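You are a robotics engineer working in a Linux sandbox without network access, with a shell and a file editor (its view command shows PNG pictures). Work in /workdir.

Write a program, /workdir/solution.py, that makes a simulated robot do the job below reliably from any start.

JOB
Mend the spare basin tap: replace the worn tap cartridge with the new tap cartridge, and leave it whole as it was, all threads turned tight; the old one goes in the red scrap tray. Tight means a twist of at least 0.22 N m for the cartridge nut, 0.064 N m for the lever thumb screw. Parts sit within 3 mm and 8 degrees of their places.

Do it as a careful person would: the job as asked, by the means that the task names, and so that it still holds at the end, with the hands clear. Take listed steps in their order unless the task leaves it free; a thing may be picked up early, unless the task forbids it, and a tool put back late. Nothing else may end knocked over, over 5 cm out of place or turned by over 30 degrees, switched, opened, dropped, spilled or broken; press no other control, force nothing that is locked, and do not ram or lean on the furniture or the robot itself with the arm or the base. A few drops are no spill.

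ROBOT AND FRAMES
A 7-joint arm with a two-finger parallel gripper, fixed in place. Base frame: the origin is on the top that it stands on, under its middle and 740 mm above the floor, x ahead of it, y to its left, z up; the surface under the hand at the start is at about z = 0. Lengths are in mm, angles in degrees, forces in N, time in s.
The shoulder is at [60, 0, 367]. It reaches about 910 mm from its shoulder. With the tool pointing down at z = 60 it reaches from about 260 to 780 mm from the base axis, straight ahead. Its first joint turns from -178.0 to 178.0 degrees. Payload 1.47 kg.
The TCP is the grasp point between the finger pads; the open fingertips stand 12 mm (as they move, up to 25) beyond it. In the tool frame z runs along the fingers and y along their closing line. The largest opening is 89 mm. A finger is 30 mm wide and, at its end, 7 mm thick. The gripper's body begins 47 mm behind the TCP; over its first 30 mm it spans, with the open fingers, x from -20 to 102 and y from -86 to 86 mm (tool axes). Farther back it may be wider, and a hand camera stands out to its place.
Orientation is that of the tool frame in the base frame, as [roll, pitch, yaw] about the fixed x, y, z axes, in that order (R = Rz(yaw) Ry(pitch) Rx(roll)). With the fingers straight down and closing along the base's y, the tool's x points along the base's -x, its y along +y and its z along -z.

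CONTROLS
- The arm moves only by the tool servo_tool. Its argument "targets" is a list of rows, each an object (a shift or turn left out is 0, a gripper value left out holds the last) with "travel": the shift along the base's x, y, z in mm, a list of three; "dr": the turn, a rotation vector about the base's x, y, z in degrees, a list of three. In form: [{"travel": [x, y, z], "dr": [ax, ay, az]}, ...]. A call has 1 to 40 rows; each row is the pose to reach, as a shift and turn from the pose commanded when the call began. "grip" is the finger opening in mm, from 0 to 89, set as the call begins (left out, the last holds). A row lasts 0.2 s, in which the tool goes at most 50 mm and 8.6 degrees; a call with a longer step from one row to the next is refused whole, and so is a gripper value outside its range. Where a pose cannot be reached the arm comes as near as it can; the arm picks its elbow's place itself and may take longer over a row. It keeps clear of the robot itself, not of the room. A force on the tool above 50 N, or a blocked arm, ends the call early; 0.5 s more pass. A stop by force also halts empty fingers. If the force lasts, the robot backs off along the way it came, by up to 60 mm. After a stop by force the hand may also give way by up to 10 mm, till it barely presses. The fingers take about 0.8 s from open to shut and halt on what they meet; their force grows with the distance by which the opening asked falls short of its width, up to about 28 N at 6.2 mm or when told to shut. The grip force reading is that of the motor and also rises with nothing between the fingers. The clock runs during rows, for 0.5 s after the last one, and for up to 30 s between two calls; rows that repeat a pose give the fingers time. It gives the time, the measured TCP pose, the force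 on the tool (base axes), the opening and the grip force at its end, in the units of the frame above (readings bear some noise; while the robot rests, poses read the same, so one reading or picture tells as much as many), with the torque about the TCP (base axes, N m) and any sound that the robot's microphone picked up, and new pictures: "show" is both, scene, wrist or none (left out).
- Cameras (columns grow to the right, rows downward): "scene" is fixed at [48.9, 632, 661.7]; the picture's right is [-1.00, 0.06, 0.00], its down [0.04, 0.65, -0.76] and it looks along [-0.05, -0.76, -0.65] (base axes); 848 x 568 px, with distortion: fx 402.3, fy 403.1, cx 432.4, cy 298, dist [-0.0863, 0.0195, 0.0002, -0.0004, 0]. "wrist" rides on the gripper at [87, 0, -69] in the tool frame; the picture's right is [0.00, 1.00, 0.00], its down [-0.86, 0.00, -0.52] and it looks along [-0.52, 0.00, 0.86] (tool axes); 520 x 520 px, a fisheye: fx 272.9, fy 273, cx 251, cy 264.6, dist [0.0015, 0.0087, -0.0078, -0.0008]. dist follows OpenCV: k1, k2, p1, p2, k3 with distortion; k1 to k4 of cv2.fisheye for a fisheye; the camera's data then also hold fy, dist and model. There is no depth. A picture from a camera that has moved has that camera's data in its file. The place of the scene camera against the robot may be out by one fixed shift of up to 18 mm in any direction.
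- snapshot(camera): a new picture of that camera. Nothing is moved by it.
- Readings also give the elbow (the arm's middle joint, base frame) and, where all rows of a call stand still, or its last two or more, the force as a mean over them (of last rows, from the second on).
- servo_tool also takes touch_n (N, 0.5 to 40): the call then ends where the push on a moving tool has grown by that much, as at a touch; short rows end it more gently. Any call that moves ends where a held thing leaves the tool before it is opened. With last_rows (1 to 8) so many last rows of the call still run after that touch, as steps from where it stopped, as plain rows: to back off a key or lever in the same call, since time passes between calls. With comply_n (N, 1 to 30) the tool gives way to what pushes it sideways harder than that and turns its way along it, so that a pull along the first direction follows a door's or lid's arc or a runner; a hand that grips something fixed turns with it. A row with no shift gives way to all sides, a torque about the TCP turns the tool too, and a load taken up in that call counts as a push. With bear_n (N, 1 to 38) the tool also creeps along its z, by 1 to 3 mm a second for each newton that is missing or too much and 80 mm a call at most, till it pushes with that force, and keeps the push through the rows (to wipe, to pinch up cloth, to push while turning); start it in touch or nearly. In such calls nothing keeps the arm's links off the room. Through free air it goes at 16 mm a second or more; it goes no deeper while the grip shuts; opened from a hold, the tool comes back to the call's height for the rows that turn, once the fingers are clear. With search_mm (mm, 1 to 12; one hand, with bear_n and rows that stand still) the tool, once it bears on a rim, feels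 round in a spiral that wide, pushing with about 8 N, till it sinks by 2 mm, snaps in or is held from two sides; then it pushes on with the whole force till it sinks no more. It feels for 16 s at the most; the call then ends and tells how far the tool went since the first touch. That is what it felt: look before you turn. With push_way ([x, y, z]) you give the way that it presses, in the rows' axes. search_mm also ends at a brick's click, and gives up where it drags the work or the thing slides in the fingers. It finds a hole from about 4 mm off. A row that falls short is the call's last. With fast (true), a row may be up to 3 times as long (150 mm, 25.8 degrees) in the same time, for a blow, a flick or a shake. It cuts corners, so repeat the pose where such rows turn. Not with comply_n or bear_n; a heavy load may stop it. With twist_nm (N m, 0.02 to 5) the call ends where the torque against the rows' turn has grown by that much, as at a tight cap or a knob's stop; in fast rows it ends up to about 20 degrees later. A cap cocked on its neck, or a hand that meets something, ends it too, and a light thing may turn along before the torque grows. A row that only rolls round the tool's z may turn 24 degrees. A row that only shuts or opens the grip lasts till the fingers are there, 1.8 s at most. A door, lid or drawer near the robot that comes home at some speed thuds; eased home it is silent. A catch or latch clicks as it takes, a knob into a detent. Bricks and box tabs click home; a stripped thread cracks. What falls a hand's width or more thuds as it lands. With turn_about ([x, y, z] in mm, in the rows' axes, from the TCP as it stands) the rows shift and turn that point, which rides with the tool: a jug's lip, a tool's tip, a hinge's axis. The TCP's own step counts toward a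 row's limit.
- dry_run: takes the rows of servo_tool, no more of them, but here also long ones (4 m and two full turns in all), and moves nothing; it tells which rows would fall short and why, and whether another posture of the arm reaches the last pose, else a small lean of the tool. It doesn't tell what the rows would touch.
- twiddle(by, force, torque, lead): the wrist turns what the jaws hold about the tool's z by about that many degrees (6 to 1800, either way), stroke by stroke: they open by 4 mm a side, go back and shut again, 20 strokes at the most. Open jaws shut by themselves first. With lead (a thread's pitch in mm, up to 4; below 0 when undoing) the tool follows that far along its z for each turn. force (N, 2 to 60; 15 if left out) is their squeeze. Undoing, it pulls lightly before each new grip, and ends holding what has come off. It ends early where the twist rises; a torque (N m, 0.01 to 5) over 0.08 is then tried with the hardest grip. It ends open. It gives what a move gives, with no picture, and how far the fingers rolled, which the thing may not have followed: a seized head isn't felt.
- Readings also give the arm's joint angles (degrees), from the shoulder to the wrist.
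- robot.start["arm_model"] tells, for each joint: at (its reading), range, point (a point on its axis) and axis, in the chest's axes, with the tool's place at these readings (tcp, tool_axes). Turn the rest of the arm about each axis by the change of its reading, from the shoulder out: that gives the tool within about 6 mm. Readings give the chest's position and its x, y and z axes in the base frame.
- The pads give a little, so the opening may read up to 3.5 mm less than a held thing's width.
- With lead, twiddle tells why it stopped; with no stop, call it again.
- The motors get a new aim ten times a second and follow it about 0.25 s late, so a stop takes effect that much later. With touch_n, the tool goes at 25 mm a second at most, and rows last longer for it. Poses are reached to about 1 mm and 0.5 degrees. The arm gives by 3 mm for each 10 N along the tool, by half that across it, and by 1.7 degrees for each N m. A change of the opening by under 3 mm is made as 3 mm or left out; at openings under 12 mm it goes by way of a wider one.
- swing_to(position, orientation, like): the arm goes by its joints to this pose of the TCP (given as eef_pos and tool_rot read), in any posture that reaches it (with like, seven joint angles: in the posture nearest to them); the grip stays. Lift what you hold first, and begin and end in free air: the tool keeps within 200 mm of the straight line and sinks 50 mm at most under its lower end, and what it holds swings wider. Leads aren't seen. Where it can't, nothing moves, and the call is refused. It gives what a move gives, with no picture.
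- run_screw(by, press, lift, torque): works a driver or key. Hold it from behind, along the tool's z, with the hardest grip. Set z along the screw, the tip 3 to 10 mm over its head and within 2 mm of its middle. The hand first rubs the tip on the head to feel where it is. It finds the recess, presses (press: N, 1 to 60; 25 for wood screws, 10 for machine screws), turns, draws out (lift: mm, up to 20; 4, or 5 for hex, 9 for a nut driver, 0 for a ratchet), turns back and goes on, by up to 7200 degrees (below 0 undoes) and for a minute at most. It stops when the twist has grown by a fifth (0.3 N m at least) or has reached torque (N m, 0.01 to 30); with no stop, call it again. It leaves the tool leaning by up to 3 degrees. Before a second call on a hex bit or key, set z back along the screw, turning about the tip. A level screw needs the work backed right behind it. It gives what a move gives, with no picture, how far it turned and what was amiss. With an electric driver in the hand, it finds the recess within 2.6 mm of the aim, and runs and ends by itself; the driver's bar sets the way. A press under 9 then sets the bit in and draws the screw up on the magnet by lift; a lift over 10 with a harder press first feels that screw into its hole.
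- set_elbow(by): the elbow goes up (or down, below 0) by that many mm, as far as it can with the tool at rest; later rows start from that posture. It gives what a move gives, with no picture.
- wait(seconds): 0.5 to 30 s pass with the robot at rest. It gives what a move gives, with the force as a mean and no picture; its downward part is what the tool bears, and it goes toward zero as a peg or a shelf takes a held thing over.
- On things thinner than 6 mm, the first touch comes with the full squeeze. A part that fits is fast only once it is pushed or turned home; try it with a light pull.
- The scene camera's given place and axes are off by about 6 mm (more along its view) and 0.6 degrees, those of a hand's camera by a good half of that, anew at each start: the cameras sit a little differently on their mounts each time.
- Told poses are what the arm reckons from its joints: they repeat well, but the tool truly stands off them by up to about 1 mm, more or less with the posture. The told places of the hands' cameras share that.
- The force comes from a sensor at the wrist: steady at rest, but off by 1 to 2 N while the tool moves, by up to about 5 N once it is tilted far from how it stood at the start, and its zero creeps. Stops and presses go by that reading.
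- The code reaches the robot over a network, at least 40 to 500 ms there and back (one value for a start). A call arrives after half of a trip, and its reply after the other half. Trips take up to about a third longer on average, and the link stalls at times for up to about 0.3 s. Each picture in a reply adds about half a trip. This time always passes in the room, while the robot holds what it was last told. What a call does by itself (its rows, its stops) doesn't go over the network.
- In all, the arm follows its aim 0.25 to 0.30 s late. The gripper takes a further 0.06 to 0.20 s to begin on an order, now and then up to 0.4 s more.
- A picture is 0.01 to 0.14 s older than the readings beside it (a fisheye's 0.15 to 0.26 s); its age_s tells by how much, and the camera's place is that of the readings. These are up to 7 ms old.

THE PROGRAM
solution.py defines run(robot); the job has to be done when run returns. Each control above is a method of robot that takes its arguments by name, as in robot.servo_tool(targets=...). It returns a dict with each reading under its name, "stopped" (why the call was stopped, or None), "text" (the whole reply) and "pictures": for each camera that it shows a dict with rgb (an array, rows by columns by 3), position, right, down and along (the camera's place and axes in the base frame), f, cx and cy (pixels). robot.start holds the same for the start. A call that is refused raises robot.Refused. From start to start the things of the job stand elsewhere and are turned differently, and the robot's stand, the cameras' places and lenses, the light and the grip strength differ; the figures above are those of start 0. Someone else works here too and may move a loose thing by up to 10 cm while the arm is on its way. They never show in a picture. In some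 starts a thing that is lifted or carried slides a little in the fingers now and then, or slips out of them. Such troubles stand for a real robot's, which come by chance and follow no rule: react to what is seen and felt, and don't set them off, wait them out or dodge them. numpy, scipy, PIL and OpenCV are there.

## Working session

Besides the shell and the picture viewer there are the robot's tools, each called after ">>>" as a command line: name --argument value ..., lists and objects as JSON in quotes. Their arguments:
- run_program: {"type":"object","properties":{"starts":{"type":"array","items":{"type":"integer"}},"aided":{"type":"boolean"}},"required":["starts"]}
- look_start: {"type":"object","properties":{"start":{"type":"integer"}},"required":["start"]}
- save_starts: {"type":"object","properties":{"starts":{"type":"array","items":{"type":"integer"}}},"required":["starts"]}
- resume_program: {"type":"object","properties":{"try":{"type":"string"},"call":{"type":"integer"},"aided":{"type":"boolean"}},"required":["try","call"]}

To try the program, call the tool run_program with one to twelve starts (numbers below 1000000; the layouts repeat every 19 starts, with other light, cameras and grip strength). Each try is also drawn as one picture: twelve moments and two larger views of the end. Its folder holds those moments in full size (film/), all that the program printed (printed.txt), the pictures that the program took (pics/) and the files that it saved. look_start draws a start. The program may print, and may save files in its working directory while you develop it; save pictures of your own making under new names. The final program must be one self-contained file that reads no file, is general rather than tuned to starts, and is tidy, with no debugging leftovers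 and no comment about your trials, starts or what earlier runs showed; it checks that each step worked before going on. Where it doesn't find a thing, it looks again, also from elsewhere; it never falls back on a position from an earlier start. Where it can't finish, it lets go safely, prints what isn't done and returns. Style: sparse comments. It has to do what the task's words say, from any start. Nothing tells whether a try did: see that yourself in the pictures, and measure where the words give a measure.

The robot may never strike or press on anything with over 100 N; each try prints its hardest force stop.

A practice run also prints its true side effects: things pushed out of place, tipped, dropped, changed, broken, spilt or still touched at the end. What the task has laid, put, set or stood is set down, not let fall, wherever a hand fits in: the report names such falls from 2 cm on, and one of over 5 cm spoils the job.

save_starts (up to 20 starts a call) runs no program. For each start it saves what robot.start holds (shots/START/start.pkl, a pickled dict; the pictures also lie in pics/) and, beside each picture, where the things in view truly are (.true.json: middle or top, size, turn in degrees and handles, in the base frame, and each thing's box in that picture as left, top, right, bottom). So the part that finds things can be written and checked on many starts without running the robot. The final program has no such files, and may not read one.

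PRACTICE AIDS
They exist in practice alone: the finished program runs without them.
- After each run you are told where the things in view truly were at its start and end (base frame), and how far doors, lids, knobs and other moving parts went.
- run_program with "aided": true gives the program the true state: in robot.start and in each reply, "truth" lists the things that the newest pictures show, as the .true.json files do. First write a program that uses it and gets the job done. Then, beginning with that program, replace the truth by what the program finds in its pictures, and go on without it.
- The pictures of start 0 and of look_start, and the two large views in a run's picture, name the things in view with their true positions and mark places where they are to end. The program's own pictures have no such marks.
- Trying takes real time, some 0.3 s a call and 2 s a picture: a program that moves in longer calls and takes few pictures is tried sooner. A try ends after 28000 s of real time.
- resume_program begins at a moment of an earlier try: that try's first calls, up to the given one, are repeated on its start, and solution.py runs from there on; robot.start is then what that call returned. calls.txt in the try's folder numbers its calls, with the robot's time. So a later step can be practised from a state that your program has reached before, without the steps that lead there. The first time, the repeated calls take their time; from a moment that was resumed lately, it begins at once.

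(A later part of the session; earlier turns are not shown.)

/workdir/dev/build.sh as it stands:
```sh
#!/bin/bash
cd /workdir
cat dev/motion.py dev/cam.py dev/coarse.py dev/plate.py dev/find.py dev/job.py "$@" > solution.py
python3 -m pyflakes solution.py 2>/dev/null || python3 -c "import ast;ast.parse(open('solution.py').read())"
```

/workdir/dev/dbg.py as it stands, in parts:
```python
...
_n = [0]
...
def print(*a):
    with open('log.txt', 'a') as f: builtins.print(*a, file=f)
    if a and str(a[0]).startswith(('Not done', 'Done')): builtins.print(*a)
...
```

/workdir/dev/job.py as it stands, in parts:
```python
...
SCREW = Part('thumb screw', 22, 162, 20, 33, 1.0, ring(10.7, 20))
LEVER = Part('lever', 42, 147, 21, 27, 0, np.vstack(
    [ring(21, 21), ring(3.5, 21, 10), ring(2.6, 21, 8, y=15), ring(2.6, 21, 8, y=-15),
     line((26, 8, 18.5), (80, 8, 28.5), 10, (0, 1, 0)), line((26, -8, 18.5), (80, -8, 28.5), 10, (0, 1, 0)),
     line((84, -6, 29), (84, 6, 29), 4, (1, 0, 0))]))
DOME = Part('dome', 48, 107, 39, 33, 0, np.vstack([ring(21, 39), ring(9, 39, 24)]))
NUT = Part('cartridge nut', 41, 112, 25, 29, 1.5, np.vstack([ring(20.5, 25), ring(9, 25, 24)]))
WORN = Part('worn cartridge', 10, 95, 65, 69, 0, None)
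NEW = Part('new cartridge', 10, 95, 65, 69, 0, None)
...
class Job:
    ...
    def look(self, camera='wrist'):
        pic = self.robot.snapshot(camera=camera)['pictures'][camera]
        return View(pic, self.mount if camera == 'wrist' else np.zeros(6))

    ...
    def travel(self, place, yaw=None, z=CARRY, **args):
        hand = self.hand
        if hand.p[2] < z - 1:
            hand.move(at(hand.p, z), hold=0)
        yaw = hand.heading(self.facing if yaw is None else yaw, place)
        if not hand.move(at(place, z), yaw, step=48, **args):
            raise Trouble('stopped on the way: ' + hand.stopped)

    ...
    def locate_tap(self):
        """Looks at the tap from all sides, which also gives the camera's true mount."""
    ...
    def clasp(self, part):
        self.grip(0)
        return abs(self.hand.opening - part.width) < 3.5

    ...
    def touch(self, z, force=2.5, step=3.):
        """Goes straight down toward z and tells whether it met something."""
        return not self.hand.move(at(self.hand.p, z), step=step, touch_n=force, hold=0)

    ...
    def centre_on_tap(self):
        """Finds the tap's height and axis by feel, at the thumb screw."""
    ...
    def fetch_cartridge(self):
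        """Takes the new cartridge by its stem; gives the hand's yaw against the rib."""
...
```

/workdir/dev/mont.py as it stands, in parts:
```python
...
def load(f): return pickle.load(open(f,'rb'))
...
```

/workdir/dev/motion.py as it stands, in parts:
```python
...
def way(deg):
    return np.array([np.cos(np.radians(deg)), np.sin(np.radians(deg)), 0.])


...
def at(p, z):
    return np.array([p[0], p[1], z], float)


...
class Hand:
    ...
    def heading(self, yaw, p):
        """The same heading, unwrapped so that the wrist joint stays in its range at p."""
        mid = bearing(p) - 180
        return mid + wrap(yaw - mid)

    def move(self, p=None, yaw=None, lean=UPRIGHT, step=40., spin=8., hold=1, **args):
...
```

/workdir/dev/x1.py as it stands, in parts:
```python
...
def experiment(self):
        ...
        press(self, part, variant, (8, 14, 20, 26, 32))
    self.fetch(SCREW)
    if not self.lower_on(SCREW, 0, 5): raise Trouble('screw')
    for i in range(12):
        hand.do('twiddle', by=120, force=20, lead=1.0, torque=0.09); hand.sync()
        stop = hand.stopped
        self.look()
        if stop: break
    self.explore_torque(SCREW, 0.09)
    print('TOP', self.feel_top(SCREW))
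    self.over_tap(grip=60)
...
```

>>> run_program --starts '[0,2,3,5,7,10]' --aided true

```text
start 0: the program ran to its end; ended at 433 s after 212 calls; force stops 0; side effects: none; picture: runs/013_start0/film.png
truly, at the start (base frame, mm): new tap cartridge middle [566.0, 101.0, 45.0], turned -155.0 degrees; tap dome middle [640.0, -24.0, 127.0], turned 135.0 degrees; tap lever middle [663.0, -1.0, 162.0], turned 135.0 degrees; lever thumb screw middle [640.0, -24.0, 172.0], turned 135.0 degrees; red scrap tray inside top [489.0, 224.0, 16.0], turned -38.0 degrees; red scrap tray middle [489.0, 224.0, 23.0], turned -38.0 degrees
truly, at the end (base frame, mm): new tap cartridge middle [566.0, 101.0, 45.0], turned -155.0 degrees; tap dome middle [640.0, -25.0, 127.0], turned 135.0 degrees; tap lever middle [663.0, -2.0, 162.0], turned 134.0 degrees; lever thumb screw middle [640.0, -25.0, 172.0], turned -34.0 degrees; red scrap tray inside top [489.0, 224.0, 16.0], turned -38.0 degrees; spare basin tap middle [667.0, 2.0, 66.0], turned 135.0 degrees; tap repair board middle [651.0, -14.0, 6.0], turned 135.0 degrees; tap leaflet middle [439.0, -220.0, 133.0], turned 138.0 degrees; red scrap tray middle [489.0, 224.0, 23.0], turned -38.0 degrees

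start 2: the program ran to its end; ended at 494 s after 211 calls; force stops 0; side effects: none; picture: runs/013_start2/film.png
truly, at the start (base frame, mm): new tap cartridge middle [407.0, 231.0, 45.0], turned 54.0 degrees; tap dome middle [569.0, 117.0, 127.0], turned 135.0 degrees; tap lever middle [592.0, 140.0, 162.0], turned 135.0 degrees; lever thumb screw middle [569.0, 117.0, 172.0], turned 135.0 degrees; red scrap tray inside top [318.0, 318.0, 16.0], turned 135.0 degrees
truly, at the end (base frame, mm): new tap cartridge middle [407.0, 231.0, 45.0], turned 54.0 degrees; tap dome middle [569.0, 117.0, 127.0], turned 135.0 degrees; tap lever middle [593.0, 139.0, 162.0], turned 132.0 degrees; lever thumb screw middle [569.0, 117.0, 172.0], turned 66.0 degrees; red scrap tray inside top [318.0, 318.0, 16.0], turned 135.0 degrees; spare basin tap middle [596.0, 144.0, 66.0], turned 135.0 degrees; tap repair board middle [580.0, 127.0, 6.0], turned 135.0 degrees; red scrap tray middle [318.0, 318.0, 23.0], turned 135.0 degrees

start 3: the program ran to its end; ended at 456 s after 216 calls; force stops 0; side effects: none; picture: runs/013_start3/film.png
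truly, at the start (base frame, mm): new tap cartridge middle [531.0, 205.0, 45.0], turned -105.0 degrees; tap dome middle [640.0, 46.0, 127.0], turned 135.0 degrees; tap lever middle [663.0, 69.0, 162.0], turned 135.0 degrees; lever thumb screw middle [640.0, 46.0, 172.0], turned 135.0 degrees; red scrap tray inside top [389.0, 248.0, 16.0], turned 135.0 degrees; tap leaflet middle [380.0, -151.0, 133.0], turned 120.0 degrees
truly, at the end (base frame, mm): new tap cartridge middle [531.0, 205.0, 45.0], turned -105.0 degrees; tap dome middle [641.0, 46.0, 127.0], turned 134.0 degrees; tap lever middle [664.0, 69.0, 162.0], turned 134.0 degrees; lever thumb screw middle [641.0, 46.0, 172.0], turned 81.0 degrees; red scrap tray inside top [389.0, 248.0, 16.0], turned 135.0 degrees; spare basin tap middle [667.0, 73.0, 66.0], turned 135.0 degrees; tap repair board middle [651.0, 57.0, 6.0], turned 135.0 degrees; tap leaflet middle [380.0, -151.0, 133.0], turned 120.0 degrees; red scrap tray middle [389.0, 248.0, 23.0], turned 135.0 degrees

start 5: the program ran to its end; ended at 436 s after 214 calls; force stops 0; side effects: none; picture: runs/013_start5/film.png
truly, at the start (base frame, mm): new tap cartridge middle [525.0, 128.0, 45.0], turned 33.0 degrees; tap dome middle [640.0, -24.0, 127.0], turned 135.0 degrees; tap lever middle [663.0, -1.0, 162.0], turned 135.0 degrees; lever thumb screw middle [640.0, -24.0, 172.0], turned 135.0 degrees; red scrap tray inside top [489.0, 222.0, 16.0], turned -148.0 degrees; red scrap tray middle [489.0, 222.0, 23.0], turned -148.0 degrees
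truly, at the end (base frame, mm): new tap cartridge middle [525.0, 128.0, 45.0], turned 33.0 degrees; tap dome middle [640.0, -24.0, 127.0], turned 135.0 degrees; tap lever middle [663.0, -2.0, 162.0], turned 134.0 degrees; lever thumb screw middle [640.0, -24.0, 172.0], turned 89.0 degrees; red scrap tray inside top [489.0, 222.0, 16.0], turned -148.0 degrees; spare basin tap middle [667.0, 3.0, 66.0], turned 135.0 degrees; tap repair board middle [651.0, -14.0, 6.0], turned 135.0 degrees; tap leaflet middle [442.0, -247.0, 133.0], turned 142.0 degrees; red scrap tray middle [489.0, 222.0, 23.0], turned -148.0 degrees

start 7: the program ran to its end; ended at 450 s after 208 calls; force stops 0; side effects: none; picture: runs/013_start7/film.png
truly, at the start (base frame, mm): new tap cartridge middle [395.0, 180.0, 45.0], turned 0.0 degrees; tap dome middle [569.0, 46.0, 127.0], turned 135.0 degrees; tap lever middle [592.0, 69.0, 162.0], turned 135.0 degrees; lever thumb screw middle [569.0, 46.0, 172.0], turned 135.0 degrees; red scrap tray inside top [318.0, 248.0, 16.0], turned 135.0 degrees; spare basin tap middle [596.0, 73.0, 66.0], turned 135.0 degrees; red scrap tray middle [318.0, 248.0, 23.0], turned 135.0 degrees; tap leaflet middle [314.0, -202.0, 133.0], turned 132.0 degrees
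truly, at the end (base frame, mm): new tap cartridge middle [395.0, 180.0, 45.0], turned 0.0 degrees; tap dome middle [569.0, 46.0, 127.0], turned 135.0 degrees; tap lever middle [592.0, 69.0, 162.0], turned 134.0 degrees; lever thumb screw middle [569.0, 46.0, 172.0], turned 75.0 degrees; red scrap tray inside top [318.0, 248.0, 16.0], turned 135.0 degrees; spare basin tap middle [596.0, 73.0, 66.0], turned 135.0 degrees; tap repair board middle [580.0, 57.0, 6.0], turned 135.0 degrees; tap leaflet middle [314.0, -202.0, 133.0], turned 132.0 degrees; red scrap tray middle [318.0, 248.0, 23.0], turned 135.0 degrees

start 10: the program ran to its end; ended at 486 s after 207 calls; force stops 0; side effects: none; picture: runs/013_start10/film.png
truly, at the start (base frame, mm): new tap cartridge middle [593.0, 220.0, 45.0], turned -90.0 degrees; tap dome middle [605.0, 11.0, 127.0], turned 135.0 degrees; tap lever middle [628.0, 34.0, 162.0], turned 135.0 degrees; lever thumb screw middle [605.0, 11.0, 172.0], turned 135.0 degrees; red scrap tray inside top [353.0, 212.0, 16.0], turned 135.0 degrees; red scrap tray middle [353.0, 212.0, 23.0], turned 135.0 degrees; tap leaflet middle [337.0, -182.0, 133.0], turned 142.0 degrees
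truly, at the end (base frame, mm): new tap cartridge middle [593.0, 220.0, 45.0], turned -90.0 degrees; tap dome middle [605.0, 11.0, 127.0], turned 135.0 degrees; tap lever middle [628.0, 34.0, 162.0], turned 135.0 degrees; lever thumb screw middle [605.0, 11.0, 172.0], turned 84.0 degrees; red scrap tray inside top [353.0, 212.0, 16.0], turned 135.0 degrees; spare basin tap middle [632.0, 38.0, 66.0], turned 135.0 degrees; tap repair board middle [615.0, 21.0, 6.0], turned 135.0 degrees; tap leaflet middle [337.0, -182.0, 133.0], turned 142.0 degrees; red scrap tray middle [353.0, 212.0, 23.0], turned 135.0 degrees
```

```bash
cd /workdir/runs; for s in 0 2 3 5 7 10; do echo "S$s: $(grep -h 'VARIANT\|PECK\|^TOP\|PRESS\|HELD\|heard' 013_start$s/log.txt | sed -E 's/(\.[0-9])[0-9]+/\1/g; s/PECK //; s/thumb//; s/^#.*heard/heard/; s/ +/ /g; s/PRESS [a-z]*/P/; s/HELD [a-z]*/H/' | tr '\n' '|')"; done
```

```text
S0: VARIANT 1|TOP0 lever 0.0|heard: pop']|TOP0 dome 0.5|heard: pop']|dome 0 0 1.1|TOP dome 1.6|P 8 1.6 [-1.4 0.3 6.8]|P 14 1.2 [-1.9 0.1 12.4]|heard: snap']|P 20 0.3 [-1.9 0.4 17.8]|P 26 0.3 [-2.2 0.6 24.4 ]|P 32 0.3 [ 0.0 -0.7 29.7]|TOP dome 0.5|lever 0 0 0.6|TOP lever 1.0|P 8 1.1 [-2.1 0.2 6.5]|P 14 1.0 [-2.7 0.3 12.8]|heard: snap']|P 20 -0.1 [-2.1 0.3 18.4]|P 26 -0.4 [-0.9 0.2 24.6]|P 32 -0.7 [-1.3 0.5 30.9]|TOP lever -0.2| screw 0 0 2.2|TOP -0.2|
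S2: VARIANT 1|TOP0 lever -0.0|heard: pop']|TOP0 dome 0.3|heard: pop']|dome 0 0 1.0|TOP dome 1.7|P 8 1.3 [-1.7 -0.8 6.9]|P 14 1.2 [-2.2 -1.3 12.8]|heard: snap']|P 20 0.1 [-2.1 -1.0 17.7]|P 26 0.1 [-2.1 -0.7 24.4]|P 32 -0.1 [-0.5 -0.1 29.9]|TOP dome 0.5|lever 0 0 1.3|TOP lever 0.7|P 8 0.7 [-2.4 -0.3 7.2 ]|P 14 0.6 [-2.0 -0.3 12.6]|heard: snap']|P 20 -0.3 [-1.8 -0.7 18.0]|P 26 -0.6 [-2.4 -0.8 24.9]|P 32 -0.7 [-1.9 -0.7 30.5]|TOP lever -0.2| screw 0 0 2.5|TOP -0.1|
S3: VARIANT 2|TOP0 lever -0.3|heard: pop']|TOP0 dome 0.3|heard: pop']|dome 0 0 1.5|H 6 1.5 [-2.4 -0.5 4.8]|H 10 1.3 [-3.7 -1.1 9.4 ]|H 14 1.3 [-5.8 -1.3 13.0]|TOP dome 1.5|P 8 1.3 [-2.7 0.4 7.2]|P 14 1.0 [-5.0 -0.2 13.2]|heard: snap']|P 20 0.4 [-7.3 -1.1 18.6]|P 26 -0.0 [-8.4 -2.9 25.2]|P 32 -0.1 [-11.6 -3.5 31.4]|TOP dome 0.4|lever 0 0 11.1|lever 1.5 0 0.5|H 6 0.5 [-1.1 -0.0 3.9]|H 10 0.3 [-2.4 0.1 8.3 ]|H 14 0.2 [-4.7 0.0 12.1]|TOP lever 1.0|P 8 0.5 [-3.6 -0.2 7.2]|P 14 0.6 [-5.2 -0.4 12.7]|heard: snap']|P 20 -0.4 [-5.1 -2.0 18.3]|P 26 -0.4 [-7.4 -3. 25.0]|P 32 -0.3 [-11.7 -3.5 31.5]|TOP lever 0.0| screw 0 0 2.5|TOP -0.1|
S5: VARIANT 3|TOP0 lever -0.1|heard: pop']|TOP0 dome 0.5|heard: pop']|dome 0 0 1.3|H 6 1.2 [-0.8 -0.1 5.2]|H 10 1.1 [-1.9 -0.0 8.7]|H 14 1.0 [-1.9 -0.1 12.6]|TOP dome 1.6|P 8 1.3 [-1.3 -0.1 6.6]|P 14 1.2 [-1.9 -0.1 12.5]|heard: snap']|P 20 0.2 [-2.3 -0.2 17.9]|P 26 0.2 [-2.0 -0.1 24.4]|P 32 0.3 [-0.0 -0.2 29.9]|TOP dome 0.2|lever 0 0 0.7|H 6 0.6 [-1.8 -0.3 3.8]|H 10 0.6 [-1.9 -0.3 7.6]|H 14 0.4 [-1.6 -0.4 11.6]|TOP lever 1.1|P 8 0.7 [-1.6 -0.0 6.5]|P 14 0.6 [-2.0 0.0 12.5]|heard: snap']|P 20 -0.2 [-1.8 -0.2 17.8]|P 26 -0.6 [-0.5 -0.7 24.0]|P 32 -0.3 [-0.7 -0.1 31.3]|TOP lever 0.0| screw 0 0 2.8|TOP 0.0|
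S7: VARIANT 1|TOP0 lever -0.1|heard: pop']|TOP0 dome 0.5|heard: pop']|dome 0 0 1.2|TOP dome 1.5|P 8 1.5 [-1.6 -0.0 7.4]|P 14 1.4 [-1.9 -0.3 13.0]|heard: snap']|P 20 0.1 [-2.0 -0.5 18.5 ]|P 26 -0.1 [-0.4 -1.1 25.0]|P 32 0.3 [-0.9 -0.6 31.0]|TOP dome 0.5|lever 0 0 0.7|TOP lever 0.9|P 8 0.6 [-1.8 -0.0 7.1]|P 14 0.6 [-2.4 -0.1 13.2]|heard: snap']|P 20 -0.3 [-1.5 -0.7 18.0]|P 26 -0.5 [-1.4 -0.3 24.5]|P 32 -0.9 [-1.3 -0.4 30.9]|TOP lever 0.0| screw 0 0 2.6|TOP 0.0|
S10: VARIANT 3|TOP0 lever -0.0|heard: pop']|TOP0 dome 0.4|heard: pop']|dome 0 0 1.3|H 6 1.1 [-1.7 -0.3 5.2]|H 10 1.0 [-2.5 -0.4 9.1]|H 14 1.0 [-2.0 -0.5 12.9]|TOP dome 1.8|P 8 1.6 [-1.3 -0.1 6.8]|P 14 1.5 [-2. -0.7 12.8]|heard: snap']|P 20 0.5 [-2.2 -0.9 18.4]|P 26 0.5 [-1.6 -0.5 24.5]|P 32 0.4 [-1.7 -0.4 31.0]|TOP dome 0.4|lever 0 0 0.5|H 6 0.5 [-1.0 -0.5 3.9]|H 10 0.4 [-1.0 -0.7 7.9 ]|H 14 0.3 [-1.7 -0.4 12.5]|TOP lever 0.9|P 8 1.0 [-1.9 -0.1 7.3]|P 14 0.9 [-1.8 -0.5 12.8]|heard: snap']|P 20 -0.2 [-1.8 -0.5 18.2]|P 26 -1.0 [-0.3 -0.3 24.5]|P 32 -0.5 [-0.4 -0.5 30.5]|TOP lever -0.0| screw 0 0 2.5|TOP 0.1|
```

```bash
cd /workdir/runs; for s in 0 2; do echo S$s; awk '/PECK thumb/{f=1} f' 013_start$s/log.txt | grep "twiddle\|look\|explore" | sed -E 's/ j7 [-0-9.]*//; s/; spare.*//; s/new c.*; lever/lever/; s/\{.*\}//; s/explore_torque/ex/' | cut -c1-230; done;  for s in 3 5 7 10; do echo S$s; grep "rose\|explore" 013_start$s/log.txt | sed -E 's/ j7 [-0-9.]*//; s/\{.*\}//; s/explore_torque/ex/;s/ t[0-9.]+ p\[[^]]*\]//' | cut -c1-200; done; for s in 2 3 5 7 9 10 12 14 15; do grep "lead': 1.5" -A4 012_start$s/printed.txt | grep "twiddle\|^#.* explore.*op4" | sed -E 's/ j7 [-0-9.]*//; s/\{.*\}//; s/explore_torque<screw_on/ex/;s/ t[0-9.]+ p\[[^,]*,[^,]*,/ z/; s/the twist at the wrist//; s/F\[[^]]*\]//' | cut -c1-200; done
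```

```text
S0
#177 experiment twiddle t268.6 p[639.5, -24.5, 198.7] r[-179.6, 0.3, -75.2] F[-0.3, 0.5, -0.1] M[-0.07, -0.05, -0.02] op32.4/0.0  ['fingers rolled: 120.0', 'strokes: 2']
#178 look experiment lever [663,-2,162] y134 t0; screw [640,-25,174] y-33 t0
#179 experiment twiddle t276.8 p[640.1, -25.5, 198.5] r[-180.0, 0.3, 164.6] F[-0.2, 0.5, 0.3] M[-0.06, -0.04, -0.02] op32.4/0.1  ['fingers rolled: 120.0', 'strokes: 2']
#180 look experiment lever [663,-2,162] y134 t0; screw [640,-25,174] y-153 t0
#181 experiment twiddle t298.8 p[639.7, -25.2, 198.6] r[-179.8, 0.5, -135.5] F[-0.2, 0.4, -0.1] M[-0.06, -0.04, -0.01] op32.4/0.1  ['fingers rolled: 120.0', 'strokes: 3']
#182 look experiment lever [663,-2,162] y134 t0; screw [640,-25,174] y87 t0
#183 experiment twiddle t313.8 p[639.5, -24.9, 198.6] r[-179.5, 0.5, -135.4] F[-0.4, -0.1, -0.1] M[0.0, -0.07, -0.01] op32.4/0.1  ['fingers rolled: 120.0', 'strokes: 2']
#184 look experiment lever [663,-2,162] y134 t0; screw [640,-25,174] y-32 t0
#185 experiment twiddle t328.8 p[639.3, -25.1, 198.4] r[-179.4, 0.6, -135.5] F[-0.2, 0.7, -0.3] M[-0.1, -0.04, -0.01] op32.4/0.1  ['fingers rolled: 120.0', 'strokes: 2']
#186 look experiment lever [663,-2,162] y134 t0; screw [640,-25,173] y-152 t0
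#187 experiment twiddle t343.8 p[639.2, -25.0, 198.5] r[-179.1, 0.5, -135.4] F[0.0, 0.4, -0.4] M[-0.05, -0.01, -0.01] op32.4/0.1  ['fingers rolled: 120.0', 'strokes: 2']
#188 look experiment lever [663,-2,162] y134 t0; screw [640,-25,173] y88 t0
#189 experiment twiddle t358.7 p[638.7, -25.2, 197.9] r[-178.7, 0.7, -135.4] F[0.0, 0.9, -0.2] M[-0.12, -0.02, -0.01] op32.4/0.1  ['fingers rolled: 120.0', 'strokes: 2']
#190 look experiment lever [663,-2,162] y134 t0; screw [640,-25,173] y-32 t0
#191 experiment twiddle t373.7 p[639.0, -24.9, 197.6] r[-179.0, 0.6, -135.4] F[-0.5, 0.2, 0.0] M[-0.04, -0.09, -0.01] op32.4/0.1  ['fingers rolled: 120.0', 'strokes: 2']
#192 look experiment lever [663,-2,162] y134 t0; screw [640,-25,173] y-152 t0
#193 experiment twiddle t389.2 p[638.4, -25.5, 197.1] r[-179.1, 0.4, -135.0] F[-0.5, 0.4, 0.1] M[-0.05, -0.09, -0.01] op32.4/0.1  ['fingers rolled: 120.0', 'strokes: 2']
#194 look experiment lever [663,-2,162] y134 t0; screw [640,-25,172] y88 t0
#195 experiment twiddle t410.9 p[639.3, -24.8, 196.9] r[-179.4, 0.1, -133.3] F[-0.5, 0.7, 0.3] M[-0.1, -0.09, -0.01] op32.4/0.1 the twist at the wrist rose to the torque asked for ['fingers rolled: 73.0', 'strokes: 3']
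#196 look experiment lever [663,-2,162] y134 t0; screw [640,-25,172] y-31 t0
#197 ex<experiment  t412.1 p[639.3, -26.1, 196.9] r[-179.8, -0.2, -133.3] F[0.1, 0.7, 0.0] M[-0.1, 0.0, -0.01] op32.4/0.0  
#198 grip<clasp<ex  t413.4 p[638.9, -25.8, 196.9] r[-179.9, -0.2, -133.3] F[-1.9, 1.6, 0.5] M[-0.06, 0.0, 0.0] op21.6/27.7  
#199 ex<experiment  t414.4 p[639.0, -25.8, 196.8] r[-179.9, -0.3, -134.1] F[-4.3, 1.6, 1.0] M[-0.11, -0.06, 0.08] op21.6/27.4  
#200 ex<experiment  t415.5 p[639.0, -25.8, 196.8] r[-179.8, -0.3, -135.0] F[-4.2, 1.7, 1.5] M[-0.1, -0.05, 0.09] op21.6/27.6  
#201 ex<experiment  t416.5 p[639.0, -25.8, 196.8] r[-179.9, -0.2, -136.0] F[-3.9, 1.6, 1.2] M[-0.07, -0.01, 0.08] op21.3/27.6  
#202 ex<experiment  t417.6 p[639.0, -25.9, 196.8] r[180.0, -0.1, -136.9] F[-3.9, 1.6, 1.1] M[-0.02, -0.01, 0.08] op21.3/27.9  
#203 ex<experiment  t418.7 p[639.0, -25.9, 196.8] r[179.9, -0.1, -138.0] F[-3.6, 1.7, 0.7] M[-0.03, 0.02, 0.11] op21.3/27.8  
#204 grip<release<ex  t420.3 p[638.9, -25.9, 196.7] r[180.0, 0.0, -138.1] F[0.1, 0.9, 0.3] M[-0.13, 0.01, 0.0] op40.5/0.1  
#212 look over_tap<experiment lever [663,-2,162] y134 t0; screw [640,-25,172] y-34 t0
S2
#181 experiment twiddle t333.8 p[570.1, 115.2, 197.1] r[179.9, 0.4, -75.0] F[0.1, -0.1, -0.1] M[0.0, 0.02, 0.0] op32.5/0.0  ['fingers rolled: 120.0', 'strokes: 2']
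#182 look experiment lever [593,139,162] y132 t0; screw [569,117,174] y-55 t0
#183 experiment twiddle t350.3 p[569.9, 115.8, 196.5] r[179.6, 0.5, -75.1] F[-0.5, -0.1, -0.3] M[0.01, -0.06, 0.0] op32.5/0.2  ['fingers rolled: 120.0', 'strokes: 3']
#184 look experiment lever [593,139,162] y132 t0; screw [569,117,174] y-176 t0
#185 experiment twiddle t366.5 p[569.6, 116.5, 196.3] r[179.7, 0.2, -75.0] F[-0.3, 0.3, -0.3] M[-0.05, -0.04, 0.0] op32.5/0.1  ['fingers rolled: 120.0', 'strokes: 3']
#186 look experiment lever [593,139,162] y132 t0; screw [569,117,174] y63 t0
#187 experiment twiddle t382.8 p[569.8, 115.9, 195.7] r[179.6, 0.7, -75.2] F[-0.4, -0.2, -0.5] M[0.03, -0.06, 0.01] op32.5/0.1  ['fingers rolled: 120.0', 'strokes: 3']
#188 look experiment lever [593,139,162] y132 t0; screw [569,117,173] y-58 t0
#189 experiment twiddle t399.0 p[569.8, 116.7, 195.3] r[179.3, 0.6, -75.0] F[-0.3, -0.2, -0.4] M[0.02, -0.03, 0.0] op32.5/0.0  ['fingers rolled: 120.0', 'strokes: 3']
#190 look experiment lever [593,139,162] y132 t0; screw [569,117,173] y-179 t0
#191 experiment twiddle t415.8 p[569.8, 116.5, 194.6] r[179.2, 0.2, -75.2] F[-0.3, -0.2, -0.2] M[0.01, -0.05, 0.0] op31.9/0.2  ['fingers rolled: 120.0', 'strokes: 3']
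#192 look experiment lever [593,139,162] y132 t0; screw [569,117,173] y61 t0
#193 experiment twiddle t432.2 p[570.0, 116.5, 194.4] r[178.7, 0.6, -75.3] F[0.0, -0.3, -0.4] M[0.03, 0.01, -0.01] op32.5/0.1  ['fingers rolled: 120.0', 'strokes: 3']
#194 look experiment lever [593,139,162] y132 t0; screw [569,117,173] y-59 t0
#195 experiment twiddle t448.5 p[570.1, 116.3, 194.5] r[178.6, 0.5, -75.2] F[-0.4, -0.2, 0.0] M[0.03, -0.05, 0.01] op32.5/0.0  ['fingers rolled: 120.0', 'strokes: 3']
#196 look experiment lever [593,139,162] y132 t0; screw [569,117,172] y180 t0
#197 experiment twiddle t471.4 p[570.1, 116.1, 193.9] r[178.5, 0.7, -68.8] F[-0.1, 0.0, -0.3] M[0.0, -0.01, 0.0] op32.5/0.1 the twist at the wrist rose to the torque asked for ['fingers rolled: 101.0', 'strokes: 4']
#198 look experiment lever [593,139,162] y132 t0; screw [569,117,172] y68 t0
#199 ex<experiment  t473.3 p[569.9, 116.0, 193.9] r[179.8, 0.1, -68.8] F[-0.2, -0.1, -0.4] M[0.0, -0.02, 0.0] op32.5/0.1  
#200 grip<clasp<ex  t475.0 p[569.7, 115.9, 193.9] r[179.8, 0.1, -68.8] F[-1.3, -0.4, 0.1] M[0.0, -0.01, 0.02] op21.2/27.7  
#201 ex<experiment  t476.4 p[569.7, 115.9, 193.9] r[179.7, 0.1, -69.6] F[-2.2, -1.5, 0.7] M[-0.03, 0.05, 0.12] op21.2/27.5  
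#202 ex<experiment  t477.7 p[569.6, 116.1, 193.9] r[179.7, -0.2, -70.4] F[-0.3, -0.1, -0.7] M[-0.02, 0.15, 0.11] op21.2/28.1  
#203 ex<experiment  t479.0 p[569.7, 116.0, 193.8] r[179.7, 0.0, -71.6] F[-2.5, -1.4, 0.8] M[-0.02, 0.02, 0.05] op21.5/28.0  
#204 ex<experiment  t480.3 p[569.6, 116.0, 193.8] r[179.7, 0.0, -72.3] F[-0.6, -0.6, -0.3] M[-0.03, -0.01, 0.19] op21.5/27.8  
#205 grip<release<ex  t481.9 p[569.7, 116.0, 193.8] r[179.7, 0.0, -72.8] F[-0.3, -0.1, -0.2] M[0.01, -0.03, 0.01] op40.3/0.1  
#211 look over_tap<experiment lever [593,139,162] y132 t0; screw [569,117,172] y66 t0
S3
#204 experiment twiddle r[179.3, 1.0, 172.2] F[-0.1, 0.3, 0.0] M[-0.05, 0.0, -0.01] op32.9/0.0 the twist at the wrist rose to the torque asked for ['fingers rolled: 63.0', 'strokes: 3']
#206 ex<experiment  r[179.8, 0.2, 172.1] F[0.1, 0.4, 0.0] M[-0.06, 0.03, -0.01] op32.9/0.2  
#207 grip<clasp<ex  r[179.9, 0.2, 172.1] F[-0.4, -1.8, 0.4] M[-0.12, 0.07, -0.02] op22.1/28.3  
#208 ex<experiment  r[-180.0, 0.2, 171.5] F[-1.1, -2.6, -0.1] M[-0.07, 0.07, 0.1] op22.1/27.9  
#209 grip<release<ex  r[-180.0, 0.2, 171.5] F[0.2, 0.3, -0.1] M[-0.04, 0.04, -0.01] op39.6/0.1  
S5
#202 experiment twiddle r[177.7, -0.5, -74.7] F[0.2, 0.0, -0.2] M[0.01, 0.03, 0.0] op32.3/0.0 the twist at the wrist rose to the torque asked for ['fingers rolled: 110.0', 'strokes: 4']
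#204 ex<experiment  r[179.9, -0.1, -74.7] F[0.1, 0.0, 0.1] M[0.01, 0.02, 0.02] op32.3/0.1  
#205 grip<clasp<ex  r[179.7, 0.0, -74.7] F[-2.2, -0.3, 0.8] M[0.0, 0.13, 0.01] op21.3/28.2  
#206 ex<experiment  r[179.6, 0.0, -75.5] F[-0.2, -0.3, 0.3] M[0.02, 0.11, 0.14] op21.3/28.3  
#207 grip<release<ex  r[-179.9, -0.2, -75.5] F[0.0, -0.1, -0.2] M[0.03, 0.0, 0.01] op39.9/0.1  
S7
#196 experiment twiddle r[-179.8, -1.1, 173.6] F[0.0, -0.2, -0.1] M[0.04, 0.02, -0.03] op32.4/0.1 the twist at the wrist rose to the torque asked for ['fingers rolled: 63.0', 'strokes: 3']
#198 ex<experiment  r[-179.8, -0.1, 173.6] F[0.2, -0.4, -0.1] M[0.05, 0.04, -0.02] op32.4/0.0  
#199 grip<clasp<ex  r[-179.8, -0.1, 173.6] F[-0.3, -0.6, 0.4] M[0.04, 0.0, -0.03] op21.6/28.2  
#200 ex<experiment  r[-179.8, -0.1, 172.8] F[-0.2, -0.5, 0.1] M[0.03, 0.01, 0.09] op21.6/28.1  
#201 grip<release<ex  r[-179.8, -0.1, 172.8] F[-0.1, -0.2, -0.1] M[0.03, 0.0, -0.02] op39.6/0.0  
S10
#196 experiment twiddle r[-179.3, 0.4, -72.5] F[0.3, 0.0, -0.2] M[-0.01, 0.03, 0.0] op32.5/0.0 the twist at the wrist rose to the torque asked for ['fingers rolled: 82.0', 'strokes: 3']
#198 ex<experiment  r[180.0, 0.2, -72.5] F[0.3, 0.0, 0.2] M[-0.01, 0.03, -0.01] op32.5/0.0  
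#199 grip<clasp<ex  r[179.9, 0.2, -72.5] F[-0.9, -0.4, 0.5] M[-0.01, 0.06, -0.01] op21.6/27.7  
#200 ex<experiment  r[179.9, 0.1, -73.3] F[0.0, -0.1, 0.1] M[-0.02, 0.03, 0.11] op21.6/27.7  
#201 grip<release<ex  r[179.9, 0.2, -73.3] F[0.3, 0.1, 0.1] M[-0.03, 0.04, 0.0] op39.5/0.0  
#200 screw_on twiddle z 142.2] r[179.6, -0.4, -135.6]  M[0.03, 0.0, 0.01] op62.3/0.1  ['fingers rolled: 720.0', 'strokes: 5']
#201 screw_on twiddle z 139.2] r[179.8, -0.1, -101.1]  M[-0.03, -0.02, 0.0] op61.5/0.1  rose to the torque asked for ['fingers rolled: 350.0', 'strokes: 4']
#204 ex  z 139.1] r[179.9, 0.0, -101.2]  M[0.07, 0.23, 0.43] op40.9/28.1  
#210 screw_on twiddle z 142.6] r[-179.9, 0.2, -136.0]  M[-0.06, 0.04, 0.0] op61.2/0.2  ['fingers rolled: 720.0', 'strokes: 5']
#211 screw_on twiddle z 141.7] r[-179.9, 0.1, -98.4]  M[-0.03, 0.02, 0.0] op61.6/0.2  rose to the torque asked for ['fingers rolled: 359.0', 'strokes: 4']
#214 ex  z 141.7] r[-179.6, 0.1, -98.4]  M[-0.08, -0.05, 0.26] op40.7/27.7  
#235 screw_on twiddle z 141.4] r[-180.0, 0.3, -135.4]  M[0.04, -0.01, 0.02] op62.7/0.0  ['fingers rolled: 720.0', 'strokes: 5']
#236 screw_on twiddle z 140.3] r[-179.9, 0.3, -91.7]  M[0.04, -0.01, 0.02] op62.3/0.0  rose to the torque asked for ['fingers rolled: 358.0', 'strokes: 4']
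#239 ex  z 140.1] r[-179.9, -0.2, -92.1]  M[0.03, 0.53, 0.26] op40.7/27.3  
#208 screw_on twiddle z 141.5] r[180.0, 0.2, -136.0]  M[0.05, 0.0, -0.01] op61.2/0.1  ['fingers rolled: 720.0', 'strokes: 5']
#209 screw_on twiddle z 139.9] r[-179.8, 0.3, 27.3]  M[0.04, 0.07, -0.02] op61.6/0.1  rose to the torque asked for ['fingers rolled: 373.0', 'strokes: 5']
#212 ex  z 140.0] r[-179.7, -0.1, 26.9]  M[0.11, -0.02, 0.35] op40.8/27.0  
#199 screw_on twiddle z 148.6] r[179.3, 0.6, -135.6]  M[0.03, 0.06, -0.01] op62.4/0.2  ['fingers rolled: 720.0', 'strokes: 5']
#200 screw_on twiddle z 148.2] r[-179.2, 0.7, -13.9]  M[0.01, 0.1, -0.01] op61.6/0.1  rose to the torque asked for ['fingers rolled: 582.0', 'strokes: 6']
#203 ex  z 148.2] r[-179.8, 0.0, -14.4]  M[0.09, 0.06, 0.36] op40.8/27.7  
#203 screw_on twiddle z 141.2] r[179.7, 0.3, -135.1]  M[-0.05, 0.02, 0.0] op61.1/0.1  ['fingers rolled: 720.0', 'strokes: 5']
#204 screw_on twiddle z 139.8] r[-179.7, 0.5, 23.7]  M[-0.03, 0.05, 0.0] op61.6/0.0  rose to the torque asked for ['fingers rolled: 373.0', 'strokes: 5']
#207 ex  z 139.8] r[180.0, 0.0, 23.4]  M[-0.2, 0.06, 0.41] op40.8/27.4  
#212 screw_on twiddle z 143.6] r[179.3, -0.4, -90.7]  M[0.02, -0.02, 0.0] op63.3/0.0  ['fingers rolled: 720.0', 'strokes: 5']
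#213 screw_on twiddle z 141.6] r[179.7, 1.0, 28.4]  M[0.0, -0.04, 0.0] op63.3/0.1  rose to the torque asked for ['fingers rolled: 602.0', 'strokes: 6']
#216 ex  z 141.8] r[-179.9, -0.1, 27.8]  M[-0.01, -0.04, 0.14] op42.0/27.9  
#199 screw_on twiddle z 145.8] r[179.4, -0.6, -134.7]  M[-0.01, 0.06, 0.01] op63.5/0.1  ['fingers rolled: 720.0', 'strokes: 5']
#200 screw_on twiddle z 143.6] r[179.4, 0.4, -48.1]  M[0.02, 0.07, 0.0] op63.5/0.1  rose to the torque asked for ['fingers rolled: 616.0', 'strokes: 6']
#203 ex  z 143.7] r[179.9, 0.1, -48.2]  M[-0.14, 0.24, 0.29] op40.9/27.8  
#199 screw_on twiddle z 142.6] r[-180.0, 0.1, -135.6]  M[0.03, 0.0, -0.01] op61.2/0.0  ['fingers rolled: 720.0', 'strokes: 5']
#200 screw_on twiddle z 141.1] r[179.9, 0.4, -99.0]  M[0.02, 0.02, -0.01] op61.6/0.1  rose to the torque asked for ['fingers rolled: 370.0', 'strokes: 4']
#203 ex  z 141.1] r[-179.8, 0.0, -99.3]  M[-0.06, -0.08, 0.41] op40.8/28.1  
```

```bash
cd /workdir; python3 - <<'EOF'
import pickle
d=pickle.load(open('runs/012_start15/v220.pkl','rb'))
for k,t in d['truth'].items(): print(t)
EOF
cat > dev/x2.py <<'EOF'

NAMES = {SCREW.name: 'lever thumb screw', LEVER.name: 'tap lever', DOME.name: 'tap dome', NUT.name: 'cartridge nut', WORN.name: 'worn tap cartridge', NEW.name: 'new tap cartridge'}
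SEEN = {}
def tlook(self):
    self.look()
    T = pickle.load(open(f'v{_n[0]:03d}.pkl', 'rb'))['truth']
    SEEN.update(T)
    return T
def reachable(p, r=690):
    n = np.hypot(p[0], p[1])
    return at(p, 0) * np.clip(n, 330, r) / n
def survey(self, part):
    SEEN.pop(NAMES[part.name], None)
    for a in (0, -240, 240):
        self.travel(reachable(self.board + a * way(self.board_front - 90), 660), z=300, grip=60)
        tlook(self)
    return SEEN.get(NAMES[part.name])
def close_views(self, t):
    c = np.array(t['centre'])
    if c[2] < -20: return
    p = reachable(c, 720)
    back = (p - self.board) @ way(self.board_front)
    z = 230 if np.linalg.norm(p - self.axis) < 230 else 160
    if back < -150: z = 320
    self.travel(p, z=max(z, 230))
    for yaw in sorted(self.hand.heading(self.facing + k * 90, p) for k in range(4)):
        self.hand.move(at(p, z), yaw, spin=20, fast=True, hold=3)
        tlook(self)
def experiment(self):
    hand = self.hand
    rng = np.random.default_rng(int(abs(self.robot.start['pictures']['scene']['position'][0]) * 1000))
    self.locate_tap()
    self.centre_on_tap()
    def board_drop(part):
        for _ in range(200):
            p = self.board + rng.uniform(-280, 260) * way(self.board_front - 90) + rng.uniform(-90, 60) * way(self.board_front)
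            if 360 < np.linalg.norm(p) < 700 and np.linalg.norm(p - self.axis) > 110: break
        self.travel(p)
        z = 220 if np.linalg.norm(p - self.axis) < 170 else rng.uniform(140, 220)
        lean = Rot.from_rotvec(np.r_[rng.normal(0, 3, 2), 0], degrees=True)
        hand.move(at(p, z), lean=lean)
        hand.move(grip=part.width + 8, lean=lean, hold=6)
        print('DROP board', part.name, p, z)
    for part in (SCREW, LEVER, DOME, NUT, WORN, NEW):
        if part is NEW:
            self.travel(self.tray[0])
            try: self.fetch_cartridge()
            except Trouble: break
            board_drop(part)
        else:
            (self.unscrew if part.pitch else self.pull_off)(part)
            if rng.random() < 0.6:
                z = part.seat + part.hold + rng.uniform(20, 55)
                hand.move(at(self.axis + np.r_[rng.normal(0, 1, 2), 0], z))
                hand.move(grip=part.width + 8, hold=6)
                print('DROP tap', part.name, z - part.seat - part.hold)
                self.travel(self.axis, z=250, grip=60)
                t = tlook(self).get(NAMES[part.name])
                if t and t['centre'][2] > 115 and np.linalg.norm(at(t['centre'], 0) - self.axis) < (45 if part is LEVER else 15):
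                    print('ONTAP', t)
                    close_views(self, t)
                    over = max(t['centre'][2] - {SCREW.name: 172, LEVER.name: 162, DOME.name: 127, NUT.name: 124.5, WORN.name: 127.5}[part.name], 0)
                    self.travel(self.axis, grip=part.width + 18, z=240)
                    self.touch(part.seat + part.hold + over, 4, 5)
                    if not self.clasp(part): print('NOGRIP', hand.opening)
                    hand.move(at(self.axis, 220), step=5, touch_n=10)
                    board_drop(part)
            else:
                board_drop(part)
        t = survey(self, part)
        print('LIES', part.name, t)
        if t: close_views(self, t)
    self.travel(self.axis, z=300)
    pickle.dump((self.__dict__ | dict(robot=None, hand=None, parked={}), SEEN), open('final.pkl', 'wb'))
Job.mend = experiment
EOF
dev/build.sh dev/dbg.py dev/x2.py
```

```text
{'name': 'new tap cartridge', 'centre': [534.0, 12.0, 127.0], 'size': [25.0, 28.0, 65.0], 'yaw': 136.0, 'tilt': 0, 'foot_top_z': [95.0, 160.0]}
{'name': 'cartridge nut', 'centre': [533.0, 11.0, 124.0], 'size': [41.0, 41.0, 25.0], 'yaw': 51.0, 'tilt': 0, 'foot_top_z': [112.0, 137.0]}
{'name': 'tap dome', 'centre': [533.0, 11.0, 206.0], 'size': [49.0, 48.0, 39.0], 'yaw': 135.0, 'tilt': 0, 'foot_top_z': [187.0, 226.0]}
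{'name': 'tap lever', 'centre': [590.0, 68.0, 98.0], 'size': [42.0, 105.0, 30.0], 'yaw': 135.0, 'tilt': 178, 'foot_top_z': [81.0, 115.0]}
{'name': 'lever thumb screw', 'centre': [621.0, -92.0, 22.0], 'size': [22.0, 22.0, 20.0], 'yaw': 79.0, 'tilt': 0, 'foot_top_z': [12.0, 32.0]}
{'name': 'worn tap cartridge', 'centre': [289.0, 217.0, 49.0], 'size': [25.0, 28.0, 65.0], 'yaw': 135.0, 'tilt': 0, 'foot_top_z': [16.0, 81.0]}
{'name': 'red scrap tray inside', 'top': [283.0, 212.0, 16.0], 'size': [100.0, 80.0], 'yaw': 135.0}
{'name': 'spare basin tap', 'centre': [560.0, 38.0, 66.0], 'size': [170.0, 156.0, 107.0], 'yaw': 135.0, 'tilt': 0, 'foot_top_z': [12.0, 119.0]}
{'name': 'tap repair board', 'centre': [544.0, 22.0, 6.0], 'size': [840.0, 310.0, 12.0], 'yaw': 135.0, 'tilt': 0, 'foot_top_z': [0.0, 12.0]}
{'name': 'tap leaflet', 'centre': [357.0, -263.0, 133.0], 'size': [420.0, 193.0, 265.0], 'yaw': 127.0, 'tilt': 0, 'foot_top_z': [0.0, 265.0]}
{'name': 'red scrap tray', 'centre': [283.0, 212.0, 23.0], 'size': [110.0, 90.0, 22.0], 'yaw': 135.0, 'tilt': 0, 'foot_top_z': [12.0, 34.0]}
```

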